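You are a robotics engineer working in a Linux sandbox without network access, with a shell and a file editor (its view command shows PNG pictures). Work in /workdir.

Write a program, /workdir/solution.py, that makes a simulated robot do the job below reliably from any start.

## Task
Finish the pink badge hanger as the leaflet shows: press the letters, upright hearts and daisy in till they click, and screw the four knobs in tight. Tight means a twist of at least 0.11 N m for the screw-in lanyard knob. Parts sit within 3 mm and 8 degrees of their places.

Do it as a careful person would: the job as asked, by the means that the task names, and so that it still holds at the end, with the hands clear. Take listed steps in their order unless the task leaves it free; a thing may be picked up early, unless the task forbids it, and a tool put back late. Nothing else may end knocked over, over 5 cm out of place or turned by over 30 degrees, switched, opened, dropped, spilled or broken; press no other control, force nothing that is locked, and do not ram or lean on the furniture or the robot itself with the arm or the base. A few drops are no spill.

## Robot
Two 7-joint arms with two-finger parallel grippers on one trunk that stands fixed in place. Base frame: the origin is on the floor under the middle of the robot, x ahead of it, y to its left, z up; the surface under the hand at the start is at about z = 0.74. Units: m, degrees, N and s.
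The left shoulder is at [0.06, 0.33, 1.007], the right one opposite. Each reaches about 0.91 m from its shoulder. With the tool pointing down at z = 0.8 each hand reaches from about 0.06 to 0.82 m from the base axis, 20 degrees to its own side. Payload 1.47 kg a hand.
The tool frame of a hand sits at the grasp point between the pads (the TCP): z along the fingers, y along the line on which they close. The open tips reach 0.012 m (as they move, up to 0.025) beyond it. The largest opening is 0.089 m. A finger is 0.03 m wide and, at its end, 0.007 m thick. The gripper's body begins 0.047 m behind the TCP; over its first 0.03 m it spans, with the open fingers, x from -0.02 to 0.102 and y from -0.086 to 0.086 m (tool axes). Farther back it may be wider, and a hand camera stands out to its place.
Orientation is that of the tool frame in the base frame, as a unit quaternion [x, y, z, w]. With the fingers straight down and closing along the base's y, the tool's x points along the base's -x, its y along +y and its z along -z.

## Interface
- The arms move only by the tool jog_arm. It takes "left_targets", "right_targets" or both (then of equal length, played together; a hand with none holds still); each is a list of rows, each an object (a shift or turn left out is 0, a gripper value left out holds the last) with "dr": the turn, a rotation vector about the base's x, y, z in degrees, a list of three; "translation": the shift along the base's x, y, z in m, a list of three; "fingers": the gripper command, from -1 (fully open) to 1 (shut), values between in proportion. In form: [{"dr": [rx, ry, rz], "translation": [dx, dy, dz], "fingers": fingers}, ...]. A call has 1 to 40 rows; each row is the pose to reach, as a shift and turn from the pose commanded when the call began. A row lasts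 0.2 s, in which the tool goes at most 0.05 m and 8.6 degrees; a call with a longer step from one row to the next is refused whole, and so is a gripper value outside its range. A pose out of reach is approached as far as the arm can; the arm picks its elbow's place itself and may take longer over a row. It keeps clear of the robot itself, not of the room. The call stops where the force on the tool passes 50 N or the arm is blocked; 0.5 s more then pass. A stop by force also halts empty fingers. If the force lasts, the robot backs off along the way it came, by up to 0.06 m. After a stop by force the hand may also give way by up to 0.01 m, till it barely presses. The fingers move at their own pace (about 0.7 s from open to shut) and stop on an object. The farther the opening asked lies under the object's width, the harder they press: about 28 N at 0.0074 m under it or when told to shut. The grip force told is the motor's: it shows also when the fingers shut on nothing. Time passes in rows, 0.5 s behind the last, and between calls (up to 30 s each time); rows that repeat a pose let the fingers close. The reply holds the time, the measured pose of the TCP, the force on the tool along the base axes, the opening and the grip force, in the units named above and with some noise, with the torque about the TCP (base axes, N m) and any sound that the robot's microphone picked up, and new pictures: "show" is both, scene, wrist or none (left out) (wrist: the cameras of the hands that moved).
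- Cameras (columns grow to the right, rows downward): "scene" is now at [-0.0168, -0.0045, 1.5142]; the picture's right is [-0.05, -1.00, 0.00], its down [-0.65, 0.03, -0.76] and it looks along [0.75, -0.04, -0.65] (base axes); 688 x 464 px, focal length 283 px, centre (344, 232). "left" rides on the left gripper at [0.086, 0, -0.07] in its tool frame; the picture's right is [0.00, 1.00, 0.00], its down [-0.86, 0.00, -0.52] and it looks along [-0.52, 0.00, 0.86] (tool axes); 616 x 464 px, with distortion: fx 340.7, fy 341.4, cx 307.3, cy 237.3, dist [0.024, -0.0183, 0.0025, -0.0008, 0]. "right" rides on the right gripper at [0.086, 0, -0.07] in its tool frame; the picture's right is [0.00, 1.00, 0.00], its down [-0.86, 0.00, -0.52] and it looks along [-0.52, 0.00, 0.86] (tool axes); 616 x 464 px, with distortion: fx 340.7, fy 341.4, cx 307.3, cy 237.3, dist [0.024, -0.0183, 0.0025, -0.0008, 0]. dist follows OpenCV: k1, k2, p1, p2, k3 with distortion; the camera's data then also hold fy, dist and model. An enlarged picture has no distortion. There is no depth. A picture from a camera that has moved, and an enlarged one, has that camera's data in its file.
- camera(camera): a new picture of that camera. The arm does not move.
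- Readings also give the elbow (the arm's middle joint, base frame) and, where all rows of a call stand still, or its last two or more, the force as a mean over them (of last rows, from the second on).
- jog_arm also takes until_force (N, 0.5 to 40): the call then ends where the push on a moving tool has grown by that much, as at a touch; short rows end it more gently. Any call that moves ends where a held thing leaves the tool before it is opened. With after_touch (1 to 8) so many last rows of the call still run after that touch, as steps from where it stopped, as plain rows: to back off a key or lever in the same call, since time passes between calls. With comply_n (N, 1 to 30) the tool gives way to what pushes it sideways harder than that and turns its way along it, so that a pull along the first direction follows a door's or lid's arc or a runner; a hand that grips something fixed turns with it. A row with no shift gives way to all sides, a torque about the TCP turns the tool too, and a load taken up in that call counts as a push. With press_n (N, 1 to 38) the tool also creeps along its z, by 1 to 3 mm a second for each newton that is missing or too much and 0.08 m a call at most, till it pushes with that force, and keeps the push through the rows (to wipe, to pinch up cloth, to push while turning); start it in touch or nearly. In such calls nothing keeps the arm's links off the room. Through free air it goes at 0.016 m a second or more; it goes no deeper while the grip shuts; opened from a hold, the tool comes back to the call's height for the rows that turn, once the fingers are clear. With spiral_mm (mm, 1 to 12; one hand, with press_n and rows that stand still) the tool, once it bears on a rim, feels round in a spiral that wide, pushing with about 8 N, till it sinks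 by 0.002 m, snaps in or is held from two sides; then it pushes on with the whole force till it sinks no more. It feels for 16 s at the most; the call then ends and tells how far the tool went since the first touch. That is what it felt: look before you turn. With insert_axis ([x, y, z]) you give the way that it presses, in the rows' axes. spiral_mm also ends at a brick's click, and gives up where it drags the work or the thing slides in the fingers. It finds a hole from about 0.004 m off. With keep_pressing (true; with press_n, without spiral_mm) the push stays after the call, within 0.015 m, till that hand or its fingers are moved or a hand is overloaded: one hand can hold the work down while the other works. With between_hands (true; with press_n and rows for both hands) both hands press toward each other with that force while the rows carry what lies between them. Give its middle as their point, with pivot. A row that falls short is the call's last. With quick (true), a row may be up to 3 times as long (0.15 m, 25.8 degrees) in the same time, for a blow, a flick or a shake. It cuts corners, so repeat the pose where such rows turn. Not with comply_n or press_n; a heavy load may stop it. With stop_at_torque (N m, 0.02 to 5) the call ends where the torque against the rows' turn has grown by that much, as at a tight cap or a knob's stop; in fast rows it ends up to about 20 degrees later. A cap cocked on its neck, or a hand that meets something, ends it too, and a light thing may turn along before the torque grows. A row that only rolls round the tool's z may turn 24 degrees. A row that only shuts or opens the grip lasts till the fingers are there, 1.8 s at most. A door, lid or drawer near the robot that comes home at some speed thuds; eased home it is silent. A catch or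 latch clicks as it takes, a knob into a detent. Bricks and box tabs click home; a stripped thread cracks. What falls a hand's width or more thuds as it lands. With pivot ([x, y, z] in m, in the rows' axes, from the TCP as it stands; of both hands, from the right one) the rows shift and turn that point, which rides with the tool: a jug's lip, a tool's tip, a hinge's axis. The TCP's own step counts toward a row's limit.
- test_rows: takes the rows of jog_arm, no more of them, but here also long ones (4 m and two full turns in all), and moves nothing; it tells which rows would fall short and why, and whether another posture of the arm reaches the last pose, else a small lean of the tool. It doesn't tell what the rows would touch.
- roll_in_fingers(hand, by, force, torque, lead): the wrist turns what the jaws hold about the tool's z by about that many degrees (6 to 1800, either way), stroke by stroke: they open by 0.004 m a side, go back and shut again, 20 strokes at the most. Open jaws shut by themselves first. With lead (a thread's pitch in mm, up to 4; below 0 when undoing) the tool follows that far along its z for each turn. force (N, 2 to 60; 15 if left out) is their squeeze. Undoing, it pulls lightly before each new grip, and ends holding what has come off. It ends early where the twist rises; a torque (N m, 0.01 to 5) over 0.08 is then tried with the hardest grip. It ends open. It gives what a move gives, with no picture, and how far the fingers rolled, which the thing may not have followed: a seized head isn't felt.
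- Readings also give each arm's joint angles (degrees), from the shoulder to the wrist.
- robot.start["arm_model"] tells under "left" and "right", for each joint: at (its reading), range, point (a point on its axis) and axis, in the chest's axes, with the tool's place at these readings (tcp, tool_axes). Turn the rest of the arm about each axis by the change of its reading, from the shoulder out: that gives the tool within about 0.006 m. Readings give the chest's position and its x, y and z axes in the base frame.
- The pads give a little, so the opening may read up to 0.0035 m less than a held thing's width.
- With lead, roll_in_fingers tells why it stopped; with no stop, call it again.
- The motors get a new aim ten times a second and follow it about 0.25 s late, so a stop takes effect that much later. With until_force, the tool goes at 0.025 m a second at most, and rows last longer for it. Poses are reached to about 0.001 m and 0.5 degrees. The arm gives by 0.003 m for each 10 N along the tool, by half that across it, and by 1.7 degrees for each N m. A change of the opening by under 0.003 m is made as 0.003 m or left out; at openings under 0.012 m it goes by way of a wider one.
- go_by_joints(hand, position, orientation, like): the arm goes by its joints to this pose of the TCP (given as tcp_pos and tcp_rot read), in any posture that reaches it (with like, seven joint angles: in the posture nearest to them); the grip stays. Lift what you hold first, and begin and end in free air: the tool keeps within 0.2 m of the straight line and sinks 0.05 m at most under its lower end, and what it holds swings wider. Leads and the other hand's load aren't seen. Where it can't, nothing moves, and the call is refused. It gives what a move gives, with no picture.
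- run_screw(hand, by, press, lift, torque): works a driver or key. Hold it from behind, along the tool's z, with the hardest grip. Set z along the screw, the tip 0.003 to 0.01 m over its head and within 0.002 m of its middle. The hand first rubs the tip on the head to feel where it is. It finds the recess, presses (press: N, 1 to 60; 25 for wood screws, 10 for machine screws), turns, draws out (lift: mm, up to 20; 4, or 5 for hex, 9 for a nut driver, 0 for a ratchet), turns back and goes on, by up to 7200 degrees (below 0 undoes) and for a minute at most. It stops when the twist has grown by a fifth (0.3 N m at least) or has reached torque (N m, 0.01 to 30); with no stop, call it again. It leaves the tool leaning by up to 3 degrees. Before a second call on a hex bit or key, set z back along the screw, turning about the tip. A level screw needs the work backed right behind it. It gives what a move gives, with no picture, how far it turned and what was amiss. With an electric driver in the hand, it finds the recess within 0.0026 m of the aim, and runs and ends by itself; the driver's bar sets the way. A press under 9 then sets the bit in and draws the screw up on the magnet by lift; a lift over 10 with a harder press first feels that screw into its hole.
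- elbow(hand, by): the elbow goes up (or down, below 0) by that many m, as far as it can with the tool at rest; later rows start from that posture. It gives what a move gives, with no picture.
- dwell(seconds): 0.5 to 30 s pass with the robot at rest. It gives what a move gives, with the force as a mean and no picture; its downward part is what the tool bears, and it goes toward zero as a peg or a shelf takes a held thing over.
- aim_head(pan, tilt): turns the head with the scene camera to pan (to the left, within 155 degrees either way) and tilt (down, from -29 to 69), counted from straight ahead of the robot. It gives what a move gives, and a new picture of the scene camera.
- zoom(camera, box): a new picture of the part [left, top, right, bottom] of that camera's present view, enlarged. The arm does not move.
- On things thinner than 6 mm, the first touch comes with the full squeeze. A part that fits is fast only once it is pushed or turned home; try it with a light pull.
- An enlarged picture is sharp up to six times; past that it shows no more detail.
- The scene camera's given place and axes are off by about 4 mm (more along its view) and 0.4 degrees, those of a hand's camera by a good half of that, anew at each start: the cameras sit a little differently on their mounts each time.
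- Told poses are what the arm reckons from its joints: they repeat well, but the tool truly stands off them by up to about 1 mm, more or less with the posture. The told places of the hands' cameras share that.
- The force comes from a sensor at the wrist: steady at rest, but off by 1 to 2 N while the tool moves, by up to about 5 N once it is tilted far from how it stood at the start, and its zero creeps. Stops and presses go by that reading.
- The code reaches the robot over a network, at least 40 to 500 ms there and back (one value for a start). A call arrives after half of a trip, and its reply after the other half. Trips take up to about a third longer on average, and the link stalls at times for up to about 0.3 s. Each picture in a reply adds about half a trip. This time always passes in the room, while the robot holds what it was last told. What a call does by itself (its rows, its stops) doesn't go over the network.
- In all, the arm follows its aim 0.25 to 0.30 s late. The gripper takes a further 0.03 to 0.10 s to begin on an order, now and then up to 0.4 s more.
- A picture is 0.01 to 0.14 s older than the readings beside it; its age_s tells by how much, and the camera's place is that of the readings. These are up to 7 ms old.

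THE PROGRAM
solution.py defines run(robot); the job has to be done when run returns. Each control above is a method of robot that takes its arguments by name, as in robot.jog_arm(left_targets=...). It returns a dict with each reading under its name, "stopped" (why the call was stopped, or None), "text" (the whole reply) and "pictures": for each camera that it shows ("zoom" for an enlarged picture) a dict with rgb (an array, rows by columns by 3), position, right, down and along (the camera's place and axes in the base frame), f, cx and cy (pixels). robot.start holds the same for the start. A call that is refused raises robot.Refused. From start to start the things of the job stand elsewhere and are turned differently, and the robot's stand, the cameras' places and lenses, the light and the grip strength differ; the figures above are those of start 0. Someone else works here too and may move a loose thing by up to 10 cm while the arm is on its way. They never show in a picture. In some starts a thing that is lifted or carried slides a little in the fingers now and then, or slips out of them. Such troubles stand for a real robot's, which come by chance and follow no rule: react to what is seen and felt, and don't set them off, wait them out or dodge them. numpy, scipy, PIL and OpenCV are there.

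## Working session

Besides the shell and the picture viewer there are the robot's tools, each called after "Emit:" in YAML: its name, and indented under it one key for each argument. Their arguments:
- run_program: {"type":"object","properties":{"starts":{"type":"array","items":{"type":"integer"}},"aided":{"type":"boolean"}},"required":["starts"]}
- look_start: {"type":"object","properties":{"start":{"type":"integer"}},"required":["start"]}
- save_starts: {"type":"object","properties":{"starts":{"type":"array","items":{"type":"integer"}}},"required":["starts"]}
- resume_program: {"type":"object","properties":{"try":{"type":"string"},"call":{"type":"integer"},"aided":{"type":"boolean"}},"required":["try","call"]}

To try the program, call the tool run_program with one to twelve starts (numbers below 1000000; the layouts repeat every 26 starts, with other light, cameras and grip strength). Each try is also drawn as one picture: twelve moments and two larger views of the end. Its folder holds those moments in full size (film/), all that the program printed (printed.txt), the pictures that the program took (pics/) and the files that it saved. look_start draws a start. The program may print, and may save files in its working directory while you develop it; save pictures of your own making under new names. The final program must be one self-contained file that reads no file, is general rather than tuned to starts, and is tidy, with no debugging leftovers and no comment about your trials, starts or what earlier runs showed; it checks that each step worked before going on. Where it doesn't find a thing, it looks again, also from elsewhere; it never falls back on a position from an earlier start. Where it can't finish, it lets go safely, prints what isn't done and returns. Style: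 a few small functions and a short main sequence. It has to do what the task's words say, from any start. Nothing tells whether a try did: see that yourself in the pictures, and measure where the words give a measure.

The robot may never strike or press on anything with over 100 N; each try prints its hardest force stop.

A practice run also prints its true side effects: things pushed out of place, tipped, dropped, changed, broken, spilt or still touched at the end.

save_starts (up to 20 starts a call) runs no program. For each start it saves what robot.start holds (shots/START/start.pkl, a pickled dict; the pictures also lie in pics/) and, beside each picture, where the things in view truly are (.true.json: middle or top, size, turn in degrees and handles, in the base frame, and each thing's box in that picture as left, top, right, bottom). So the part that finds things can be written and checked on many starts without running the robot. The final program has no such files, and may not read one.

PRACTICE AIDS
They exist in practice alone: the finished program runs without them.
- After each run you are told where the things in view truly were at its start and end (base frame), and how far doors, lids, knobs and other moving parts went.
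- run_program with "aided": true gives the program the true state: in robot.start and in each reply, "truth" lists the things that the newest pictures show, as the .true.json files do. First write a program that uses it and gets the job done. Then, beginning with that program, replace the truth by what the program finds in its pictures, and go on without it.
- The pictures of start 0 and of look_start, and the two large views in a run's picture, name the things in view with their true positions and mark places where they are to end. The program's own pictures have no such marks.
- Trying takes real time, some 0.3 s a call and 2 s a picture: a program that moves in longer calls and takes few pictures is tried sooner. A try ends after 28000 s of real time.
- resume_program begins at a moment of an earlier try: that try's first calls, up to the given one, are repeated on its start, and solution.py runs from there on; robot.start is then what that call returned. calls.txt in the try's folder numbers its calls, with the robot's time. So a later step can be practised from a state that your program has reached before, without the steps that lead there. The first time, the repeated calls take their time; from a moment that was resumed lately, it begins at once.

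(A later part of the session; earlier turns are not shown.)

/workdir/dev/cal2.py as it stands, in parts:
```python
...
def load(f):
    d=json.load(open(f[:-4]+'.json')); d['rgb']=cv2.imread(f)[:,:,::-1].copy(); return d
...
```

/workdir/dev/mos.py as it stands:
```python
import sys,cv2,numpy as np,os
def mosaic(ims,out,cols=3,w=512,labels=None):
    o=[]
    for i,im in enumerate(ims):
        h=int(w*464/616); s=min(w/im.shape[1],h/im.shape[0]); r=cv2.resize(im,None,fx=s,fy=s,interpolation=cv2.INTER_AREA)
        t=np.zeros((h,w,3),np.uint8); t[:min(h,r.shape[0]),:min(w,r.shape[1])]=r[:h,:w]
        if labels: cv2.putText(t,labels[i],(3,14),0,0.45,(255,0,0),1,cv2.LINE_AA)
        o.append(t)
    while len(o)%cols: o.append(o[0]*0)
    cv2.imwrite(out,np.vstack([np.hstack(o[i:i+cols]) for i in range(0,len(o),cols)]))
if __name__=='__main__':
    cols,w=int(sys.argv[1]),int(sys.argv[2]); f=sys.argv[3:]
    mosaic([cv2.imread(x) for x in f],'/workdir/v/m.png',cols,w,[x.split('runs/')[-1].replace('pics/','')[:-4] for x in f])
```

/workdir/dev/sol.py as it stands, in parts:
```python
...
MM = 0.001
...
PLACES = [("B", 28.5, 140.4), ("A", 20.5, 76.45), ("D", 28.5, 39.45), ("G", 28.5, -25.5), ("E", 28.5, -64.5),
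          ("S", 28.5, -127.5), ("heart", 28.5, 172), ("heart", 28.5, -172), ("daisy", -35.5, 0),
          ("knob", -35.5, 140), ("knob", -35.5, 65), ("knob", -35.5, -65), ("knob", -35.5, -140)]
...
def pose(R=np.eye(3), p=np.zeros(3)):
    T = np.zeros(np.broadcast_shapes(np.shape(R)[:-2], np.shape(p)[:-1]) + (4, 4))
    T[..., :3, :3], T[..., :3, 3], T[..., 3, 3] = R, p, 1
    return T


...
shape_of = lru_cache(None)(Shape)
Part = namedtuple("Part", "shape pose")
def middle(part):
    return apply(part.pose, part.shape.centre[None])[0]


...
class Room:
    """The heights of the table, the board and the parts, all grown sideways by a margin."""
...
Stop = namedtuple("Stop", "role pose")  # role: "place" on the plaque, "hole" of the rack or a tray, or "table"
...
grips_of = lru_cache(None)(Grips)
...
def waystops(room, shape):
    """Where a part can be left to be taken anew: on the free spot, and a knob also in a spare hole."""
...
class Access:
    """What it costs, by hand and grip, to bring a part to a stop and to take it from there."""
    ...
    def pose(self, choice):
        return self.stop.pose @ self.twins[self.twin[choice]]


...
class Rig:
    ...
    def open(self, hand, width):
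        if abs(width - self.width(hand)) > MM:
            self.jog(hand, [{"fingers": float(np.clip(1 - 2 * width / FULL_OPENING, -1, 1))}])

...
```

```bash
cd /workdir; sed -n '374,440p' runs/013_start22/log.txt | cut -c1-330; grep -n -A3 -E "^#(71[5-9]|72[0-9]) " runs/013_start22/trace.txt | cut -c1-420 | grep -v '^--' | head -60
```

```text
[653 1594s] MOVE knob right to place pick z [-0.17 -0.39 -0.9 ] put z [-0.22  0.84 -0.5 ] w 25.00
[657 1602s]   see knob right share 0.88 moved [ 0.29 -0.86  0.14] [ 0.28 -0.28 -0.21] k206
[660 1608s]   shut 0.00 [0.0, -0.8, -0.4] off [ 0.26 -0.73 -0.55]
[661 1611s]   held 0.75 shift [-0.17  1.19 -0.04] turn [0.37 0.01 0.64] k207
[667 1621s]   held 0.51 shift [ 0.14 -1.06 -0.52] turn [-0.04  0.2  -0.12] k208
[667 1621s]   holes shown 0 k209
[669 1625s]   holes [0. 0. 0.] touch [ 0.39 -0.41  7.03]
[670 1642s]   spiral [-3.31 -0.41  1.13] stopped in row 2 (right hand): it sank and bears again, or is held from two sides; the commanded pose is now the measured one
[672 1645s]   see knob right share 0.20 moved [-0.02 -0.21  0.02] [ 0.38 -0.64 -0.04] k210
[672 1645s] TROUBLE the knob isn't where it was
[677 1652s] inspect knob right [ 0.68 -0.34  0.76] k211 [0.29 0.77]
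[679 1654s]   found knob merit -45.30 rival 0 share 0.03 [ 665.45 -343.61  760.74] tilt 6.63 k212
[681 1657s]   found knob merit -38.67 rival 0 share 0.24 [ 708.61 -394.72  759.39] tilt 14.43 k213
[681 1657s]   best stop place 8.47 [ 0.52 -0.19  0.77] 1.00
[681 1657s] MOVE knob right to place pick z [-0.58  0.68 -0.45] put z [ 0.3  -0.17 -0.94] w 25.00
[687 1666s]   see knob right share 0.85 moved [-0.72 -0.04 -0.58] [-0.16 -0.19  0.06] k214
[690 1672s]   shut 0.00 [0.3, -1.0, -0.5] off [-0.29 -0.25  0.07]
[691 1675s]   held 0.60 shift [ 0.07 -0.27  0.11] turn [-0.77 -0.09  0.23] k215
[691 1675s] refused go_by_joints {'hand': 'right', 'position': [0.5069989073828364, -0.18086105092610402, 0.84323210737866], 'like': [-77.43459153022974, -29.408001645826346, 102.25551547664134, 136.6827193041008, 23.671587225870976, 28.359846723639006, -141.0], 'orientation': [0.2550337247789419, 0.9510790530055623, -0.05403209
[693 1678s] refused go_by_joints {'hand': 'right', 'position': [0.5069989073828364, -0.18086105092610402, 0.84323210737866], 'like': [-77.43459153022974, -29.408001645826346, 102.25551547664134, 136.6827193041008, 23.671587225870976, 28.359846723639006, -141.0], 'orientation': [0.2550337247789419, 0.9510790530055623, -0.05403209
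[697 1683s]   held 0.35 shift [0.05 0.46 0.07] turn [-3.21 57.3   0.41] k216
[697 1683s]   best stop table 12.83 [0.33 0.02 0.75] 0.12
[697 1683s] refused go_by_joints {'hand': 'right', 'position': [0.34597347216015917, 0.006357550352173502, 0.8128006115216109], 'like': [-4.54899135231895, 17.376305608322667, 52.267707299380035, 131.31322152299734, -11.907952051066646, 41.29919841217929, -82.0], 'orientation': [0.35821918319436147, 0.931932836456994, -0.0031962
[707 1701s] inspect knob right [0.35 0.   0.76] k217 [-0.12  0.99]
[709 1703s]   found knob merit 68.28 rival 5.67 share 0.83 [338.54   1.84 751.06] tilt 84.32 k218
[711 1706s]   found knob merit 77.67 rival 0 share 0.74 [338.55   1.9  752.03] tilt 83.39 k219
[711 1706s]   best stop place 7.92 [ 0.52 -0.19  0.77] 1.00
[711 1706s] MOVE knob right to place pick z [-0.51  0.46 -0.73] put z [ 0.32 -0.56 -0.77] w 25.00
[714 1711s]   see knob right share 0.90 moved [-0.54 -0.46 -0.67] [-0.17 -0.32 -0.02] k220
[717 1717s]   shut -0.70 [-0.2, -0.5, -0.4] off [ 0.1   0.21 -0.3 ]
[718 1719s]   held 0.62 shift [-0.27 -0.69  0.26] turn [-0.04  0.88 -0.1 ] k221
[720 1722s] refused go_by_joints {'hand': 'right', 'position': [0.5123295009045288, -0.17356358093226676, 0.8919671193663827], 'like': [-75.26241398772204, -34.32975979995608, 104.08847632110927, 125.32764302737557, -10.826861156537607, 47.09323516388021, -81.0], 'orientation': [0.4699948948851505, 0.8099069043766282, -0.1768412
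[725 1728s] TROUBLE the right arm was stopped: stopped in row 3 (right hand): the force on the tool passed its limit at 50 N (the readings are from after the stop); the commanded pose is now the measured one
[733 1750s] inspect knob right [ 0.36 -0.02  0.76] k222 [0.71 1.16 1.42]
[735 1752s]   found knob merit -46.96 rival 0 share 0.02 [373.35 -34.64 758.52] tilt 11.11 k223
[739 1762s] inspect knob right [ 0.43 -0.07  0.76] k226 [-0.08  0.48  0.64]
[741 1764s]   found knob merit 67.11 rival 0 share 0.81 [432.21 -80.65 755.  ] tilt 97.82 k227
[743 1767s]   found knob merit 49.96 rival 0 share 0.69 [432.22 -80.78 755.92] tilt 98.32 k228
[745 1770s] inspect knob right [ 0.23 -0.66  0.76] k229 []
[747 1773s]   found knob merit -39.30 rival 0 share 0.12 [ 199.42 -654.25  759.4 ] tilt 11.99 k230
[749 1778s] inspect knob right [0.71 0.14 0.76] k231 [-0.31  0.38  0.56]
[751 1780s]   found knob merit -38.37 rival 0 share 0.25 [709.78 138.94 753.97] tilt 13.85 k232
[753 1782s]   found knob merit -38.31 rival 0 share 0.16 [708.53 139.25 759.02] tilt 9.19 k233
[755 1785s]   found knob merit -37.45 rival 0 share 0.11 [776.79 110.72 758.16] tilt 2.30 k234
[757 1789s] inspect knob right [ 0.56 -0.21  0.76] k235 [0.32]
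[759 1791s]   found knob merit -25.55 rival 0 share 0.15 [ 580.12 -208.3   736.8 ] tilt 21.18 k236
[761 1794s]   found knob merit -49.95 rival 0 share 0.15 [ 479.89 -202.45  763.7 ] tilt 124.45 k237
[763 1797s] inspect knob right [ 0.23 -0.6   0.76] k238 [1.32]
[765 1800s]   found knob merit -38.96 rival 0 share 0.12 [ 199.59 -603.8   759.8 ] tilt 12.77 k239
[765 1800s] surveyed ['heart', 'knob']
[765 1800s]   best stop place 10.58 [ 0.52 -0.19  0.77] 1.00
[765 1800s] MOVE knob right to place pick z [ 0.54 -0.31 -0.78] put z [ 0.75 -0.43 -0.5 ] w 25.00
[768 1805s]   see knob right share 0.84 moved [-0.13  0.13 -0.18] [0.25 0.3  0.04] k240
[771 1811s]   shut -0.70 [0.1, 0.0, -0.4] off [-0.26 -0.24 -0.3 ]
[772 1814s]   held 0.43 shift [ 0.03  0.13 -0.15] turn [-0.74  1.25  1.15] k241
[773 1815s] refused go_by_joints {'hand': 'right', 'position': [0.5044555647208642, -0.18031278176624305, 0.8607877602203738], 'like': [-67.01201137288288, -33.596720410818406, 100.34186459985843, 142.60750658162635, -72.91634876571722, 24.956069070957287, -42.00000000000001], 'orientation': [0.21797073416825766, 0.8345744449511
[778 1826s]   held 0.30 shift [-28.17  -0.38   0.22] turn [  4.45 -97.19  -4.19] k242
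[778 1826s]   best stop place 1.78 [ 0.52 -0.19  0.77] 1.00
[778 1826s] refused go_by_joints {'hand': 'right', 'position': [0.5199221834434423, -0.1884260213475346, 0.8470767145293656], 'like': [-67.43982537849593, 34.54401643736259, 74.35216259876141, 134.59051408939055, 6.397995208890862, 28.401617007952478, -92.0], 'orientation': [0.6808915033968324, 0.6613681494729622, 0.246325180823
[782 1832s]   held 0.26 shift [ -6.25  -1.56 -17.33] turn [  -4.06 -113.28  -11.33] k243
[782 1832s]   best stop table 15.95 [ 0.37 -0.02  0.75] 0.12
[783 1836s] posture off [-18.04 -24.04   5.37   7.18   3.78 -13.86  10.7 ] [ -43.76   70.04   67.93  126.22   -1.18   47.26 -107.  ]
[783 1836s] TROUBLE the right arm was stopped: stopped (right hand): the held thing left the tool; the commanded pose is now the measured one
[788 1843s] inspect knob right [ 0.48 -0.14  0.76] k244 [-0.04  0.    0.04]
[790 1845s]   found knob merit 80.90 rival 14.11 share 0.89 [ 441.13 -114.44  755.53] tilt 101.09 k245
[792 1848s]   found knob merit 52.90 rival 0 share 0.77 [ 441.44 -114.36  757.56] tilt 101.34 k246
[796 1858s] inspect knob right [ 0.25 -0.67  0.76] k249 []
746:#715 jog_arm right {} t=1712.0 p [352.5  -8.3 816.4] F [-0.1, -0.5, -0.5] M [0.08, -0.02, -0.06] w 0.0314 stop None
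747:#716 jog_arm right {'until_force': 5} t=1715.7 p [350.7 -10.  772.2] F [-0.1, -0.7, -0.3] M [0.08, -0.04, -0.06] w 0.0314 stop None
748:#717 jog_arm right {} t=1716.8 p [350.7 -10.  772.2] F [-0.2, -0.5, -0.4] M [0.07, -0.05, -0.06] w 0.0243 stop None
749:#718 jog_arm right {'until_force': 12} t=1719.3 p [350.3 -10.2 807.1] F [-0.1, -0.7, -0.7] M [0.09, 0.0, -0.07] w 0.0243 stop None
750:#719 jog_arm right {} t=1720.7 p [350.6 -10.  836.6] F [0.1, -1.0, -0.7] M [0.12, 0.02, -0.07] w 0.0243 stop None
751:#720 jog_arm right {} t=1721.8 p [350.8  -9.8 867.4] F [0.1, -1.2, -0.8] M [0.14, 0.01, -0.09] w 0.0243 stop None
752:#721 go_by_joints right {} t=1723.3 p [450.8 -86.6 917.9] F [-0.1, -0.2, -0.8] M [0.01, -0.05, -0.01] w 0.0243 stop None
753:#722 dwell right {'seconds': 0.5} t=1724.5 p [450.6 -86.6 917.7] F [-0.2, -0.4, -0.5] M [0.05, -0.08, -0.01] w 0.0243 stop None
754:#723 go_by_joints right {} t=1726.0 p [ 512.9 -174.2  891.4] F [0.2, -0.3, -0.6] M [-0.02, -0.03, -0.02] w 0.0243 stop None
755:#724 dwell right {'seconds': 0.5} t=1727.1 p [ 512.6 -173.6  891.8] F [0.1, -0.2, -0.6] M [-0.03, -0.05, -0.01] w 0.0243 stop None
756:#725 jog_arm right {} t=1728.5 p [ 516.  -174.   858.8] F [-0.7, -0.2, 1.0] M [0.03, -0.04, 0.01] w 0.0243 stop stopped in row 3 (right hand): the force on the tool passed its limit at 50 N (the readings are from after the stop); the commanded pose is now the me
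757-      KEY stops so far 1, the hardest at 50 N
758:#726 jog_arm right {'until_force': 8} t=1732.3 p [ 515.6 -174.   918.4] F [0.2, -0.5, -0.6] M [-0.01, -0.05, 0.01] w 0.0243 stop None
759-      KEY stops so far 1, the hardest at 50 N
760:#727 jog_arm right {} t=1735.6 p [350.2   0.2 918.7] F [0.3, -0.6, -0.6] M [0.0, -0.04, 0.0] w 0.0243 stop None
761-      KEY stops so far 1, the hardest at 50 N
762:#728 jog_arm right {'until_force': 3} t=1742.2 p [350.3  -0.  780.9] F [-0.1, -0.6, 0.2] M [-0.02, -0.03, -0.01] w 0.0243 stop stopped in row 30 (right hand): the force on the tool changed by as much as was asked; the commanded pose now lies on the row's line, as far along as 
763-      KEY stops so far 1, the hardest at 50 N
764:#729 jog_arm right {} t=1743.3 p [350.4  -0.  780.9] F [0.3, -0.7, -0.6] M [0.0, -0.04, 0.0] w 0.0301 stop None
765-      KEY stops so far 1, the hardest at 50 N
766-#730 jog_arm right {} t=1745.4 p [350.    0.1 831.4] F [0.2, -0.5, -0.6] M [-0.02, -0.06, -0.01] w 0.0301 stop None
767-      KEY stops so far 1, the hardest at 50 N
```

```bash
cd /workdir; ls runs/013_start22 | grep -v '^k' | head; for s in 0 25 5 22 3 13; do echo "== $s"; grep -c . runs/013_start$s/trace.txt; grep TROUBLE runs/013_start$s/log.txt | sed 's/^\[[^]]*\]//' | cut -c1-100 | sort | uniq -c; grep -c refused runs/013_start$s/log.txt;  grep -c "posture off" runs/013_start$s/log.txt; done
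```

```text
calls.txt
film
film.png
log.txt
pics
printed.txt
solution.py
trace.txt
== 0
627
      1  TROUBLE no grip will do for the heart
      1  TROUBLE the left arm has no free way
      3  TROUBLE the right arm has no free way
7
0
== 25
646
      2  TROUBLE the left arm has no free way
6
0
== 5
872
     15  TROUBLE no grip will do for the A
      1  TROUBLE the right arm was stopped: stopped (right hand): the held thing left the tool; the commande
6
2
== 22
1472
     16  TROUBLE no grip will do for the heart
      2  TROUBLE no grip will do for the knob
      1  TROUBLE the knob didn't come up
      1  TROUBLE the knob isn't where it was
      1  TROUBLE the knob wouldn't go in
      3  TROUBLE the left arm has no free way
      1  TROUBLE the right arm has no free way
      1  TROUBLE the right arm was stopped: stopped (right hand): the held thing left the tool; the commande
      1  TROUBLE the right arm was stopped: stopped in row 3 (right hand): the force on the tool passed its 
10
4
== 3
736
     16  TROUBLE no grip will do for the A
8
0
== 13
1070
      6  TROUBLE the left arm has no free way
      1  TROUBLE the right arm has no free way
5
2
```

```bash
cd /workdir/dev; cat kv.py; python kv.py 4 400 ../runs/013_start22 207 208 209 210 215 216 221 242
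```

```text
"""kv.py rundir cols w k001 k002 ... -> v/m.png with fitted parts drawn"""
import sys,glob,pickle
from ds import *
from mos import mosaic
def kload(f):
    d=pickle.load(open(f,'rb')); v=View.__new__(View); v.__dict__.update(d); v.cache={}; v.rgb=cv2.imdecode(d['jpg'],1)[:,:,::-1].copy(); return v
if __name__=='__main__':
    cols,w=int(sys.argv[1]),int(sys.argv[2]); ims=[];lab=[]
    for a in sys.argv[3:]:
        if '_start' in a: run=a; continue
        for f in sorted(glob.glob(f'/workdir/runs/{run}/k{a}*.pkl')):
            v=kload(f); ims.append(draw(v,getattr(v,'parts',[]))); lab.append(run[9:]+' '+f.split('/')[-1][1:-4])
    mosaic(ims[:30],'/workdir/v/m.png',cols,w,lab)
```

View /workdir/dev/v/m.png

```text
The path /workdir/dev/v/m.png does not exist. Please provide a valid path.
```

View /workdir/v/m.png

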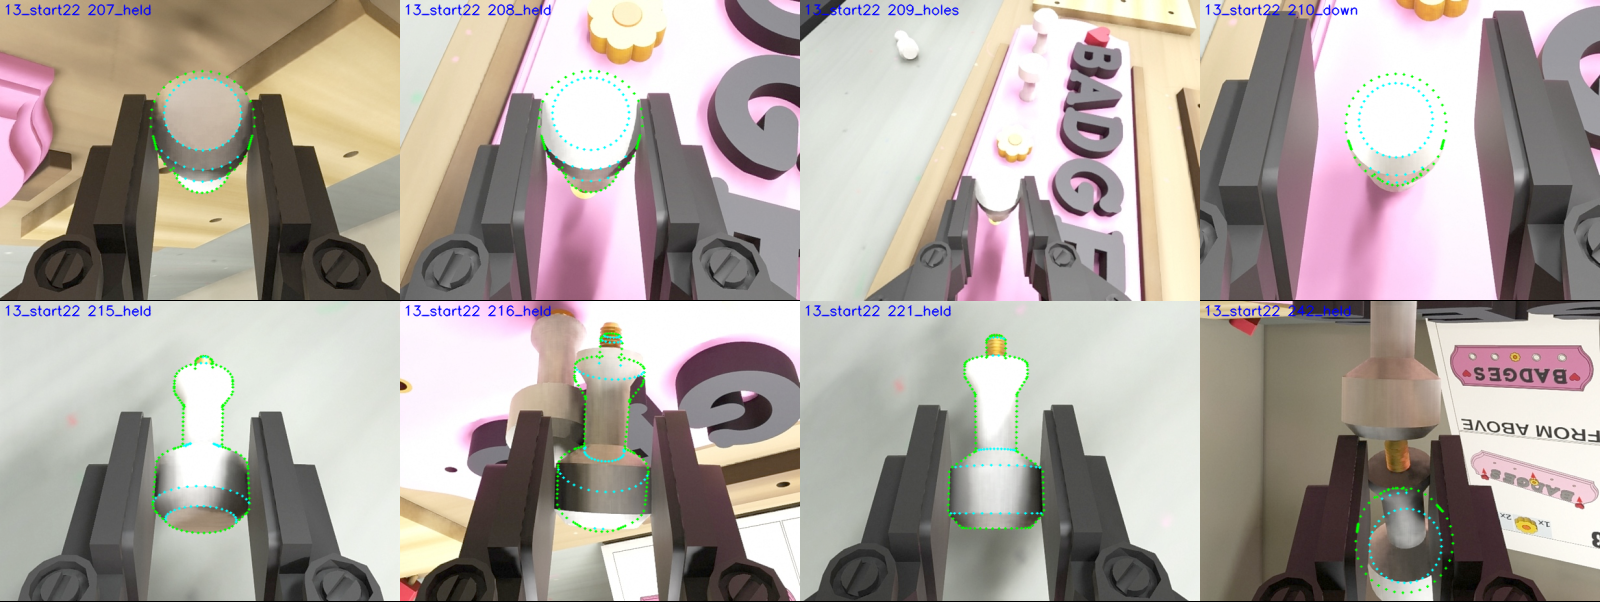

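```bash
cd /workdir; grep -nE "TROUBLE|MOVE|===|best stop|found|posture off" runs/013_start13/log.txt | cut -c1-170 | awk -F: '$1>150' | head -120
```

```text
151:[299 562s] === DONE S
152:[299 562s]   best stop table 202.80 [0.35 0.01 0.75] 0.00
153:[299 562s] MOVE heart right to table pick z [ 0.01 -0.   -1.  ] put z [ 0.03  0.03 -1.  ] w 26.02
158:[319 598s]   found heart merit 46.69 rival 43.04 share 0.77 [351.18  -0.54 745.72] tilt 90.05 k087
159:[321 603s]   found heart merit 40.67 rival 21.84 share 0.67 [351.79  -0.54 748.32] tilt 88.31 k088
160:[321 603s]   best stop table 202.49 [0.35 0.01 0.75] 0.00
161:[321 603s] MOVE heart right to table pick z [ 0.03 -0.01 -1.  ] put z [ 0.03  0.03 -1.  ] w 26.02
166:[338 633s]   found heart merit 47.82 rival 34.17 share 0.97 [349.2    1.03 738.88] tilt 90.11 k092
167:[340 636s]   found heart merit 39.97 rival 11.50 share 0.57 [349.03   1.23 750.05] tilt 89.40 k093
168:[340 636s]   best stop table 202.33 [0.35 0.01 0.75] 0.00
169:[340 636s] MOVE heart right to table pick z [ 0.03  0.02 -1.  ] put z [ 0.03  0.03 -1.  ] w 26.02
174:[357 666s]   found heart merit 44.17 rival 41.05 share 0.74 [350.8    2.46 745.95] tilt 90.05 k097
175:[359 669s]   found heart merit 44.16 rival 13.99 share 0.56 [350.89   2.38 749.96] tilt 89.39 k098
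176:[359 669s]   best stop table 202.33 [0.35 0.01 0.75] 0.00
177:[359 669s] MOVE heart right to table pick z [ 0.03  0.02 -1.  ] put z [ 0.03  0.03 -1.  ] w 26.02
182:[376 699s]   found heart merit 44.20 rival 38.08 share 0.74 [350.72   2.58 745.79] tilt 90.25 k102
183:[378 702s]   found heart merit 37.04 rival 10.10 share 0.68 [351.62   2.1  748.68] tilt 87.81 k103
184:[378 702s]   best stop table 202.65 [0.36 0.   0.75] 0.00
185:[378 702s] MOVE heart left to table pick z [ 0.05 -0.   -1.  ] put z [ 0.03 -0.03 -1.  ] w 26.02
186:[382 712s] TROUBLE the left arm has no free way
188:[388 726s]   found heart merit 45.59 rival 36.77 share 0.79 [351.46   2.73 745.95] tilt 89.83 k105
189:[390 729s]   found heart merit 53.26 rival 24.51 share 0.64 [351.79   2.66 749.23] tilt 90.27 k106
190:[390 729s]   best stop table 202.91 [0.35 0.01 0.75] 0.00
191:[390 729s] MOVE heart right to table pick z [ 0.02  0.02 -1.  ] put z [ 0.03  0.03 -1.  ] w 26.02
196:[413 770s]   found heart merit 49.14 rival 40.88 share 0.75 [352.36   0.4  746.48] tilt 90.03 k110
197:[415 776s]   found heart merit 45.46 rival 22.19 share 0.62 [352.55   0.54 748.69] tilt 89.67 k111
198:[415 776s]   best stop table 202.69 [0.36 0.   0.75] 0.00
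199:[415 776s] MOVE heart left to table pick z [ 0.02  0.02 -1.  ] put z [ 0.03 -0.03 -1.  ] w 26.02
200:[419 785s] TROUBLE the left arm has no free way
202:[425 798s]   found heart merit 49.25 rival 36.85 share 0.76 [352.41   1.   746.7 ] tilt 90.02 k113
203:[427 802s]   found heart merit 38.69 rival 18.34 share 0.77 [352.93   0.81 748.65] tilt 88.07 k114
204:[427 802s]   best stop table 203.15 [0.35 0.01 0.75] 0.00
205:[427 802s] MOVE heart right to table pick z [ 0.04 -0.   -1.  ] put z [ 0.03  0.03 -1.  ] w 26.02
210:[450 845s]   found heart merit 46.36 rival 31.19 share 0.73 [349.91   1.42 746.52] tilt 89.90 k118
211:[452 848s]   found heart merit 34.92 rival 15.71 share 0.66 [350.54   1.11 748.81] tilt 88.27 k119
212:[452 848s]   best stop table 202.81 [0.36 0.   0.75] 0.00
213:[452 848s] MOVE heart left to table pick z [ 0.04  0.   -1.  ] put z [ 0.03 -0.03 -1.  ] w 26.02
214:[456 857s] TROUBLE the left arm has no free way
216:[462 870s]   found heart merit 43.80 rival 33.52 share 0.82 [350.43   1.64 745.63] tilt 89.68 k121
217:[464 873s]   found heart merit 44.04 rival 17.64 share 0.76 [350.93   1.7  749.01] tilt 88.10 k122
219:[477 895s]   found heart merit 7.02 rival 2.44 share 0.69 [398.09 393.88 740.08] tilt 84.71 k126
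220:[479 898s]   found heart merit -5.19 rival 0 share 0.50 [394.81 393.27 744.32] tilt 94.01 k127
221:[481 904s]   found heart merit -18.25 rival 0 share 0.32 [401.56 391.97 736.2 ] tilt 47.51 k128
223:[481 904s]   best stop table 202.96 [0.35 0.01 0.75] 0.00
224:[481 904s] MOVE heart right to table pick z [ 0.04 -0.   -1.  ] put z [ 0.03  0.03 -1.  ] w 26.02
225:[488 914s] TROUBLE the left arm has no free way
227:[492 920s]   found heart merit 45.31 rival 35.52 share 0.72 [350.37   1.91 747.81] tilt 90.04 k130
228:[494 923s]   found heart merit 48.42 rival 18.82 share 0.62 [350.53   1.91 749.92] tilt 89.29 k131
229:[494 923s]   best stop table 203.48 [0.36 0.   0.75] 0.00
230:[494 923s] MOVE heart left to table pick z [ 0.03  0.01 -1.  ] put z [ 0.03 -0.03 -1.  ] w 26.02
234:[501 942s]   best stop table 200.12 [ 0.34 -0.    0.75] 0.00
237:[513 966s]   found heart merit 39.78 rival 38.72 share 0.81 [348.18   0.79 744.47] tilt 92.19 k135
238:[515 969s]   found heart merit 40.74 rival 25.47 share 0.70 [348.55   1.13 749.58] tilt 88.57 k136
239:[515 969s]   best stop table 203.07 [0.35 0.01 0.75] 0.00
240:[515 969s] MOVE heart right to table pick z [-0.    0.04 -1.  ] put z [ 0.03  0.03 -1.  ] w 26.02
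245:[537 1010s]   found heart merit 47.79 rival 40.99 share 0.76 [352.4   -1.59 746.18] tilt 90.05 k140
246:[539 1016s]   found heart merit 49.34 rival 23.16 share 0.66 [352.87  -1.53 748.68] tilt 88.80 k141
247:[539 1016s]   best stop table 203.00 [0.35 0.01 0.75] 0.00
248:[539 1016s] MOVE heart right to table pick z [ 0.03 -0.   -1.  ] put z [ 0.03  0.03 -1.  ] w 26.02
253:[556 1047s]   found heart merit 47.29 rival 33.88 share 0.77 [351.17  -0.37 745.57] tilt 90.22 k145
254:[558 1053s]   found heart merit 44.47 rival 22.43 share 0.75 [351.92  -0.18 748.08] tilt 88.38 k146
255:[558 1053s]   best stop table 203.44 [ 0.35 -0.01  0.75] 0.00
256:[558 1053s] MOVE heart right to table pick z [ 0.17 -0.12 -0.98] put z [-0.04  0.17 -0.98] w 26.02
261:[575 1087s]   found heart merit 43.65 rival 36.67 share 0.82 [347.26  -1.5  744.1 ] tilt 91.82 k150
262:[577 1091s]   found heart merit 42.75 rival 19.16 share 0.58 [347.35  -1.14 749.68] tilt 88.90 k151
263:[577 1091s]   best stop table 203.19 [0.36 0.   0.75] 0.00
264:[577 1091s] MOVE heart left to table pick z [-0.03  0.02 -1.  ] put z [ 0.03 -0.03 -1.  ] w 26.02
265:[581 1100s] TROUBLE the left arm has no free way
267:[587 1109s]   found heart merit 46.58 rival 37.55 share 0.75 [347.5   -1.23 747.44] tilt 89.98 k153
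268:[589 1114s]   found heart merit 41.28 rival 21.49 share 0.70 [347.29  -0.73 749.89] tilt 87.97 k154
269:[589 1114s]   best stop table 202.72 [0.36 0.   0.75] 0.00
270:[589 1114s] MOVE heart left to table pick z [-0.02  0.04 -1.  ] put z [ 0.03 -0.03 -1.  ] w 26.02
276:[608 1150s]   found heart merit 29.76 rival 29.60 share 0.84 [351.05  -0.91 744.03] tilt 89.06 k158
277:[610 1154s]   found heart merit 41.95 rival 16.07 share 0.68 [351.92  -0.95 749.62] tilt 90.39 k159
278:[610 1154s] === FAILED heart
279:[610 1154s]   best stop table 202.33 [0.36 0.   0.75] 0.00
280:[610 1154s] MOVE heart left to table pick z [ 0.03 -0.02 -1.  ] put z [ 0.03 -0.03 -1.  ] w 26.02
285:[627 1184s]   found heart merit 33.18 rival 27.98 share 0.78 [349.61  -1.22 745.52] tilt 89.46 k163
286:[629 1188s]   found heart merit 41.98 rival 17.39 share 0.69 [350.22  -1.29 749.11] tilt 90.31 k164
287:[629 1188s]   best stop table 202.33 [0.36 0.   0.75] 0.00
288:[629 1188s] MOVE heart left to table pick z [ 0.03 -0.02 -1.  ] put z [ 0.03 -0.03 -1.  ] w 26.02
293:[646 1217s]   found heart merit 31.66 rival 28.22 share 0.82 [348.95  -1.8  744.55] tilt 89.02 k168
294:[648 1220s]   found heart merit 39.59 rival 17.51 share 0.69 [349.76  -1.8  749.15] tilt 90.36 k169
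295:[648 1220s]   best stop table 202.33 [0.36 0.   0.75] 0.00
296:[648 1220s] MOVE heart left to table pick z [ 0.03 -0.02 -1.  ] put z [ 0.03 -0.03 -1.  ] w 26.02
301:[665 1252s]   found heart merit 47.02 rival 38.40 share 0.82 [351.87   0.1  741.85] tilt 92.64 k173
302:[666 1256s] posture off [-19.69  -0.14  19.62   0.19  -0.64  -0.23   0.6 ] [ 60.39   0.94  -3.52 140.11 -23.46  32.83 -14.  ]
303:[667 1257s]   found heart merit 35.62 rival 18.69 share 0.72 [352.16   0.01 748.57] tilt 91.43 k174
304:[667 1257s]   best stop table 202.45 [0.36 0.   0.75] 0.00
305:[667 1257s] MOVE heart left to table pick z [ 0.03  0.   -1.  ] put z [ 0.03 -0.03 -1.  ] w 26.02
310:[684 1287s]   found heart merit 31.00 rival 27.90 share 0.81 [349.53  -1.26 744.68] tilt 89.17 k178
311:[686 1290s]   found heart merit 35.80 rival 14.93 share 0.68 [350.31  -1.28 749.36] tilt 90.41 k179
312:[686 1290s]   best stop table 202.33 [0.36 0.   0.75] 0.00
313:[686 1290s] MOVE heart left to table pick z [ 0.03 -0.02 -1.  ] put z [ 0.03 -0.03 -1.  ] w 26.02
318:[703 1320s]   found heart merit 33.29 rival 29.05 share 0.88 [348.18   0.22 744.1 ] tilt 90.56 k183
319:[705 1323s]   found heart merit 40.97 rival 11.67 share 0.66 [350.97  -2.1  749.23] tilt 90.49 k184
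320:[705 1323s]   best stop table 202.33 [0.36 0.   0.75] 0.00
321:[705 1323s] MOVE heart left to table pick z [ 0.02 -0.01 -1.  ] put z [ 0.03 -0.03 -1.  ] w 26.02
326:[722 1356s]   found heart merit 46.48 rival 39.14 share 0.83 [351.9    0.01 741.97] tilt 92.48 k188
327:[724 1362s]   found heart merit 39.59 rival 19.77 share 0.67 [352.12  -0.18 749.46] tilt 90.54 k189
328:[724 1362s]   best stop table 202.33 [0.36 0.   0.75] 0.00
329:[724 1362s] MOVE heart left to table pick z [ 0.02 -0.01 -1.  ] put z [ 0.03 -0.03 -1.  ] w 26.02
334:[741 1394s]   found heart merit 45.68 rival 38.17 share 0.83 [352.17  -0.15 742.5 ] tilt 92.27 k193
335:[743 1398s]   found heart merit 30.31 rival 15.92 share 0.61 [351.99  -0.67 749.95] tilt 90.54 k194
336:[743 1398s]   best stop table 202.33 [0.36 0.   0.75] 0.00
337:[743 1398s] MOVE heart left to table pick z [ 0.03 -0.01 -1.  ] put z [ 0.03 -0.03 -1.  ] w 26.02
342:[760 1428s]   found heart merit 45.84 rival 44.11 share 0.83 [351.58  -0.42 741.63] tilt 92.26 k198
343:[762 1434s]   found heart merit 38.74 rival 17.63 share 0.75 [351.94  -0.42 748.78] tilt 91.31 k199
344:[762 1434s]   best stop table 202.36 [0.36 0.   0.75] 0.00
345:[762 1434s] MOVE heart left to table pick z [ 0.03  0.   -1.  ] put z [ 0.03 -0.03 -1.  ] w 26.02
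350:[779 1463s]   found heart merit 35.39 rival 31.93 share 0.83 [349.61  -2.35 743.72] tilt 91.60 k203
351:[781 1466s]   found heart merit 35.89 rival 14.13 share 0.66 [349.86  -2.22 749.38] tilt 90.44 k204
352:[781 1466s]   best stop table 202.33 [0.36 0.   0.75] 0.00
353:[781 1466s] MOVE heart left to table pick z [ 0.02 -0.01 -1.  ] put z [ 0.03 -0.03 -1.  ] w 26.02
358:[798 1496s]   found heart merit 28.63 rival 27.95 share 0.84 [348.01   0.7  745.5 ] tilt 90.35 k208
359:[800 1499s]   found heart merit 43.31 rival 21.75 share 0.68 [350.58  -1.47 748.56] tilt 90.20 k209
360:[800 1499s]   best stop table 202.33 [0.36 0.   0.75] 0.00
361:[800 1499s] MOVE heart left to table pick z [ 0.01 -0.01 -1.  ] put z [ 0.03 -0.03 -1.  ] w 26.02
366:[817 1529s]   found heart merit 28.94 rival 28.42 share 0.82 [349.52  -1.39 744.26] tilt 88.89 k213
367:[819 1532s]   found heart merit 44.54 rival 17.16 share 0.66 [350.44  -1.45 749.15] tilt 90.37 k214
```

```bash
cd /workdir; ls dev; cat tab.py dev/ds.py; python tab.py 13 22 3
```

```text
__pycache__
ba0.py
ba1.py
bot0.py
cal007.pickle
cal2.py
devlog.py
ds.py
e1.txt
ev1.py
ev1_1.txt
ev1_2.txt
ev2.py
fit1.pickle
fit2.pickle
fix_005_start0.npy
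fix_005_start7.npy
kin.py
kv.py
mos.py
outl.py
outl0.pickle
sc.py
show.py
sol.py
src_bak1
t.py
vis.py
import json,glob,sys,pickle
for s in map(int,sys.argv[1:]):
    seen={}
    for c in ('scene','left','right'):
        for t in json.load(open(f'shots/{s}/pics/000_{c}.true.json'))['things']:
            seen[(t['name'],tuple(t['centre']))]=t
    st=pickle.load(open(f'shots/{s}/start.pkl','rb'))
    print('== start',s,len(seen), st['left_tcp_pos'],st['right_tcp_pos'],st['chest position'],st['head pan, tilt'])
    for k in sorted(seen):
        t=seen[k]
        print('  %-26s'%t['name'],t['centre'],'yaw',t.get('yaw'),'tilt',t.get('tilt'),t['foot_top_z'], t['size'] if s==0 or 'board' in t['name'] or 'plaque' in t['name'] else '')
import pickle,glob,time,sys
from sol import *
np.set_printoptions(precision=3,suppress=True,linewidth=170)
CAL=pickle.load(open('/workdir/dev/cal007.pickle','rb'))
S007=(0,5,8,10,11,13,20,22,25,14,3,1)
def mount_of(x): return pose(Rotation.from_rotvec(x[3:6]).as_matrix(),x[:3])
def kind_of(name):
    k=name.split()[-1]; return k.upper() if len(k)==1 else k
def dataset(starts=S007):
    for s in starts:
        parts=pickle.load(open(f'/workdir/runs/007_start{s}/parts.pickle','rb'))
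        for i,t in enumerate(parts):
            D=[pickle.load(open(f,'rb')) for f in sorted(glob.glob(f'/workdir/runs/007_start{s}/*part{i:02d}*.pkl'))]
            yield s,i,t,[View(d,mount_of(CAL[s,d['cam']])) for d in D]
def bbox_centre(shape,T): return apply(T,((shape.points.min(0)+shape.points.max(0))/2)[None])[0]
def tilt(T): return np.degrees(np.arccos(np.clip(T[2,2],-1,1)))
def draw(view,items,crop=None):
    im=np.ascontiguousarray((255*(view.rgb/255.)**0.7).astype(np.uint8)[:,:,::-1])
    for kind,T in items:
        e=Edges(shape_of(kind),T,view)
        for p,o in zip(view.project(apply(T,e.shape.points[e.i])),e.outer): cv2.circle(im,tuple(np.int32(p*8)),12 if view.scale(T[:3,3])>2500 else 4,(0,255,0) if o else (255,255,0),-1,cv2.LINE_AA,3)
    return im
== start 13 15 [0.4451, 0.1266, 0.9977] [0.4124, -0.2104, 1.0635] [0.0002, 0.0002, 1.0071] [-9.6, 51.5]
  badge hanger work board    [0.602, -0.225, 0.75] yaw -90.0 tilt 0 [0.74, 0.761] [0.8, 0.32, 0.021]
  drilled pink plaque        [0.557, -0.225, 0.759] yaw -90.0 tilt 0 [0.749, 0.768] [0.449, 0.154, 0.019]
  fabric paint               [0.474, 0.54, 0.831] yaw -90.0 tilt 0 [0.782, 0.881] 
  pegged letter a            [0.527, -0.512, 0.763] yaw 180.0 tilt 0 [0.752, 0.774] 
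  pegged letter b            [0.612, 0.063, 0.763] yaw -90.0 tilt 0 [0.752, 0.774] 
  pegged letter e            [0.447, -0.149, 0.751] yaw 0.0 tilt 0 [0.74, 0.762] 
  pegged letter g            [0.762, 0.121, 0.754] yaw -146.0 tilt 35 [0.728, 0.781] 
  pegged letter s            [0.459, -0.491, 0.76] yaw -3.0 tilt 0 [0.749, 0.771] 
  screw-in lanyard knob      [0.397, -0.254, 0.751] yaw -15.0 tilt 83 [0.734, 0.768] 
  screw-in lanyard knob      [0.675, -0.401, 0.76] yaw -4.0 tilt 83 [0.744, 0.776] 
  screw-in lanyard knob      [0.675, -0.06, 0.76] yaw -142.0 tilt 83 [0.744, 0.776] 
  screw-in lanyard knob      [0.74, -0.368, 0.76] yaw -36.0 tilt 83 [0.742, 0.778] 
  wooden daisy               [0.732, -0.088, 0.76] yaw -16.0 tilt 0 [0.749, 0.772] 
  wooden heart               [0.483, 0.147, 0.759] yaw 125.0 tilt 40 [0.742, 0.776] 
  wooden heart               [0.576, -0.648, 0.749] yaw -35.0 tilt 90 [0.729, 0.769] 
== start 22 14 [0.4323, 0.1669, 1.0167] [0.3975, -0.2376, 1.0916] [-0.0001, -0.0001, 1.007] [-14.2, 53.9]
  badge hanger work board    [0.602, -0.125, 0.75] yaw -90.0 tilt 0 [0.74, 0.761] [0.8, 0.32, 0.021]
  drilled pink plaque        [0.557, -0.125, 0.759] yaw -90.0 tilt 0 [0.749, 0.768] [0.449, 0.154, 0.019]
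  pegged letter a            [0.448, -0.398, 0.755] yaw 89.0 tilt 32 [0.732, 0.778] 
  pegged letter b            [0.726, 0.084, 0.757] yaw -47.0 tilt 17 [0.74, 0.773] 
  pegged letter d            [0.483, -0.533, 0.756] yaw 72.0 tilt 24 [0.737, 0.775] 
  pegged letter e            [0.772, 0.216, 0.754] yaw -74.0 tilt 24 [0.731, 0.777] 
  pegged letter g            [0.468, 0.193, 0.76] yaw 53.0 tilt 24 [0.741, 0.779] 
  pegged letter s            [0.567, -0.487, 0.763] yaw -90.0 tilt 0 [0.752, 0.774] 
  screw-in lanyard knob      [0.375, 0.05, 0.751] yaw 7.0 tilt 83 [0.733, 0.769] 
  screw-in lanyard knob      [0.676, -0.341, 0.76] yaw 118.0 tilt 83 [0.741, 0.779] 
  screw-in lanyard knob      [0.729, -0.218, 0.76] yaw 32.0 tilt 83 [0.742, 0.777] 
  screw-in lanyard knob      [0.754, -0.129, 0.758] yaw 77.0 tilt 93 [0.741, 0.774] 
  wooden daisy               [0.532, 0.293, 0.756] yaw 180.0 tilt 90 [0.735, 0.777] 
  wooden heart               [0.749, -0.005, 0.759] yaw -99.0 tilt 40 [0.742, 0.776] 
== start 3 16 [0.4318, 0.3143, 1.0535] [0.4474, -0.1181, 1.0515] [0.0, -0.0001, 1.0071] [-5.1, 51.3]
  badge hanger work board    [0.602, -0.075, 0.75] yaw -90.0 tilt 0 [0.74, 0.761] [0.8, 0.32, 0.021]
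  drilled pink plaque        [0.557, -0.075, 0.759] yaw -90.0 tilt 0 [0.749, 0.768] [0.449, 0.154, 0.019]
  fabric paint               [0.474, 0.69, 0.831] yaw -90.0 tilt 0 [0.782, 0.881] 
  pegged letter a            [0.729, -0.506, 0.754] yaw 180.0 tilt 90 [0.721, 0.787] 
  pegged letter b            [0.737, 0.304, 0.762] yaw -141.0 tilt 5 [0.748, 0.775] 
  pegged letter d            [0.707, -0.26, 0.757] yaw 58.0 tilt 16 [0.74, 0.773] 
  pegged letter e            [0.608, 0.33, 0.757] yaw -150.0 tilt 26 [0.734, 0.78] 
  pegged letter g            [0.454, 0.221, 0.756] yaw 65.0 tilt 16 [0.735, 0.776] 
  pegged letter s            [0.483, -0.482, 0.755] yaw -140.0 tilt 36 [0.731, 0.778] 
  screw-in lanyard knob      [0.704, 0.076, 0.76] yaw -108.0 tilt 83 [0.741, 0.779] 
  screw-in lanyard knob      [0.742, -0.038, 0.76] yaw 28.0 tilt 83 [0.743, 0.777] 
  screw-in lanyard knob      [0.748, 0.112, 0.76] yaw 132.0 tilt 83 [0.744, 0.776] 
  screw-in lanyard knob      [0.756, 0.025, 0.756] yaw 59.0 tilt 99 [0.737, 0.774] 
  wooden daisy               [0.76, 0.216, 0.76] yaw 104.0 tilt 0 [0.749, 0.772] 
  wooden heart               [0.465, -0.417, 0.762] yaw 105.0 tilt 90 [0.749, 0.775] 
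  wooden heart               [0.661, 0.02, 0.759] yaw 82.0 tilt 34 [0.74, 0.779] 
```

```bash
cd /workdir/dev; cat > pl0.py <<'E'
"""reconstruct the surveyed layout of a run from its kept pictures"""
import glob,re,sys
from kv import *
def layout(run,upto=None):
    log=open(f'/workdir/runs/{run}/log.txt').read().split('\n')
    b=[np.array(re.findall(r'\[([^\]]*)\]',l)[2].split(),float)*MM for l in log if 'calibrated' in l]
    board=pose(p=np.mean(b,0)); parts=[]
    for l in log:
        if 'surveyed' in l and upto is None: break
        m=re.search(r'found \S+ merit (\S+).*share (\S+).* k(\d+)$',l)
        if m:
            if upto and int(m[3])>upto: break
            if float(m[1])>0 and float(m[2])>0.45:
                k,T=pickle.load(open(glob.glob(f'/workdir/runs/{run}/k{m[3]}*')[0],'rb'))['parts'][0]
                p=Part(shape_of(k),T); parts=[q for q in parts if norm(middle(q)-middle(p))>0.02]+[p]
    return board,parts
def places(board): return [Part(shape_of(kind), board @ pose(p=np.array([x, y, 0]) * MM)) for kind, x, y in PLACES]
E
cat > t.py <<'E'
from pl0 import *
import sol
sol.note=lambda *a:print(*a)
board,parts=layout('013_start13')
print(board[:3,3],[(p.shape.kind,middle(p).round(3)) for p in parts])
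P=places(board)
loose=[p for p in parts if p.shape.family!='letter']
h=[p for p in loose if p.shape.kind=='heart']
room=Room(board,P[:6]+[p for p in loose if p is not h[1]])
sh=shape_of('heart'); g=grips_of(sh); print(g.cost.shape,np.isfinite(g.cost).sum())
for pl in P[6:8]:
    a=Access(room,sh,g,Stop('place',pl.pose)); print('place bring',a.bring.min((1,2)),np.isfinite(a.bring).sum((1,2)), np.isfinite(a.bring+g.cost).sum((1,2)))
    for st in waystops(room,sh)[::2]:
        w=Access(room,sh,g,st); print('  ',st.pose[2,:3].round(2),'take',np.isfinite(w.take).sum(),'direct',(w.take+a.bring).min(),'bring',np.isfinite(w.bring).sum())
E
python t.py
```

```text
[ 0.557 -0.225  0.768] [('G', array([0.765, 0.122, 0.757])), ('B', array([0.612, 0.064, 0.767])), ('knob', array([ 0.679, -0.057,  0.761])), ('daisy', array([ 0.732, -0.087,  0.764])), ('E', array([ 0.447, -0.148,  0.756])), ('knob', array([ 0.742, -0.364,  0.761])), ('knob', array([ 0.672, -0.402,  0.761])), ('D', array([ 0.739, -0.467,  0.763])), ('S', array([ 0.459, -0.492,  0.765])), ('A', array([ 0.527, -0.513,  0.767])), ('heart', array([ 0.575, -0.652,  0.749])), ('heart', array([0.394, 0.389, 0.801])), ('knob', array([ 0.396, -0.258,  0.75 ]))]
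(1008, 35) 26714
place bring [0.39  0.259] [628 817] [628 817]
   [-1. -0.  0.] take 304 direct inf bring 3951
   [-1. -0.  0.] take 310 direct inf bring 3920
   [-1. -0.  0.] take 304 direct inf bring 3961
   [-1. -0.  0.] take 310 direct inf bring 3946
   [ 0.68 -0.74  0.  ] take 204 direct inf bring 3456
   [ 0.68 -0.74  0.  ] take 204 direct inf bring 3438
   [ 0.68 -0.74  0.  ] take 204 direct inf bring 3456
   [ 0.68 -0.74  0.  ] take 208 direct inf bring 3624
   [0.68 0.74 0.  ] take 226 direct inf bring 3486
   [0.68 0.74 0.  ] take 232 direct inf bring 3676
   [0.68 0.74 0.  ] take 228 direct inf bring 3514
   [0.68 0.74 0.  ] take 228 direct inf bring 3490
   [-0.62 -0.    0.79] take 1482 direct 7.7934213 bring 11934
   [-0.62 -0.    0.79] take 1526 direct 7.513045 bring 12436
   [-0.62 -0.    0.79] take 1508 direct 7.5776405 bring 12293
   [-0.62 -0.    0.79] take 1526 direct 7.5061693 bring 12403
place bring [  inf 0.152] [   0 1363] [   0 1363]
   [-1. -0.  0.] take 304 direct inf bring 3951
   [-1. -0.  0.] take 310 direct inf bring 3920
   [-1. -0.  0.] take 304 direct inf bring 3961
   [-1. -0.  0.] take 310 direct inf bring 3946
   [ 0.68 -0.74  0.  ] take 204 direct inf bring 3456
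   [ 0.68 -0.74  0.  ] take 204 direct inf bring 3438
   [ 0.68 -0.74  0.  ] take 204 direct inf bring 3456
   [ 0.68 -0.74  0.  ] take 208 direct inf bring 3624
   [0.68 0.74 0.  ] take 226 direct inf bring 3486
   [0.68 0.74 0.  ] take 232 direct inf bring 3676
   [0.68 0.74 0.  ] take 228 direct inf bring 3514
   [0.68 0.74 0.  ] take 228 direct inf bring 3490
   [-0.62 -0.    0.79] take 1482 direct 7.002927 bring 11934
   [-0.62 -0.    0.79] take 1526 direct 7.917739 bring 12436
   [-0.62 -0.    0.79] take 1508 direct 6.9815626 bring 12293
   [-0.62 -0.    0.79] take 1526 direct 7.058088 bring 12403
```

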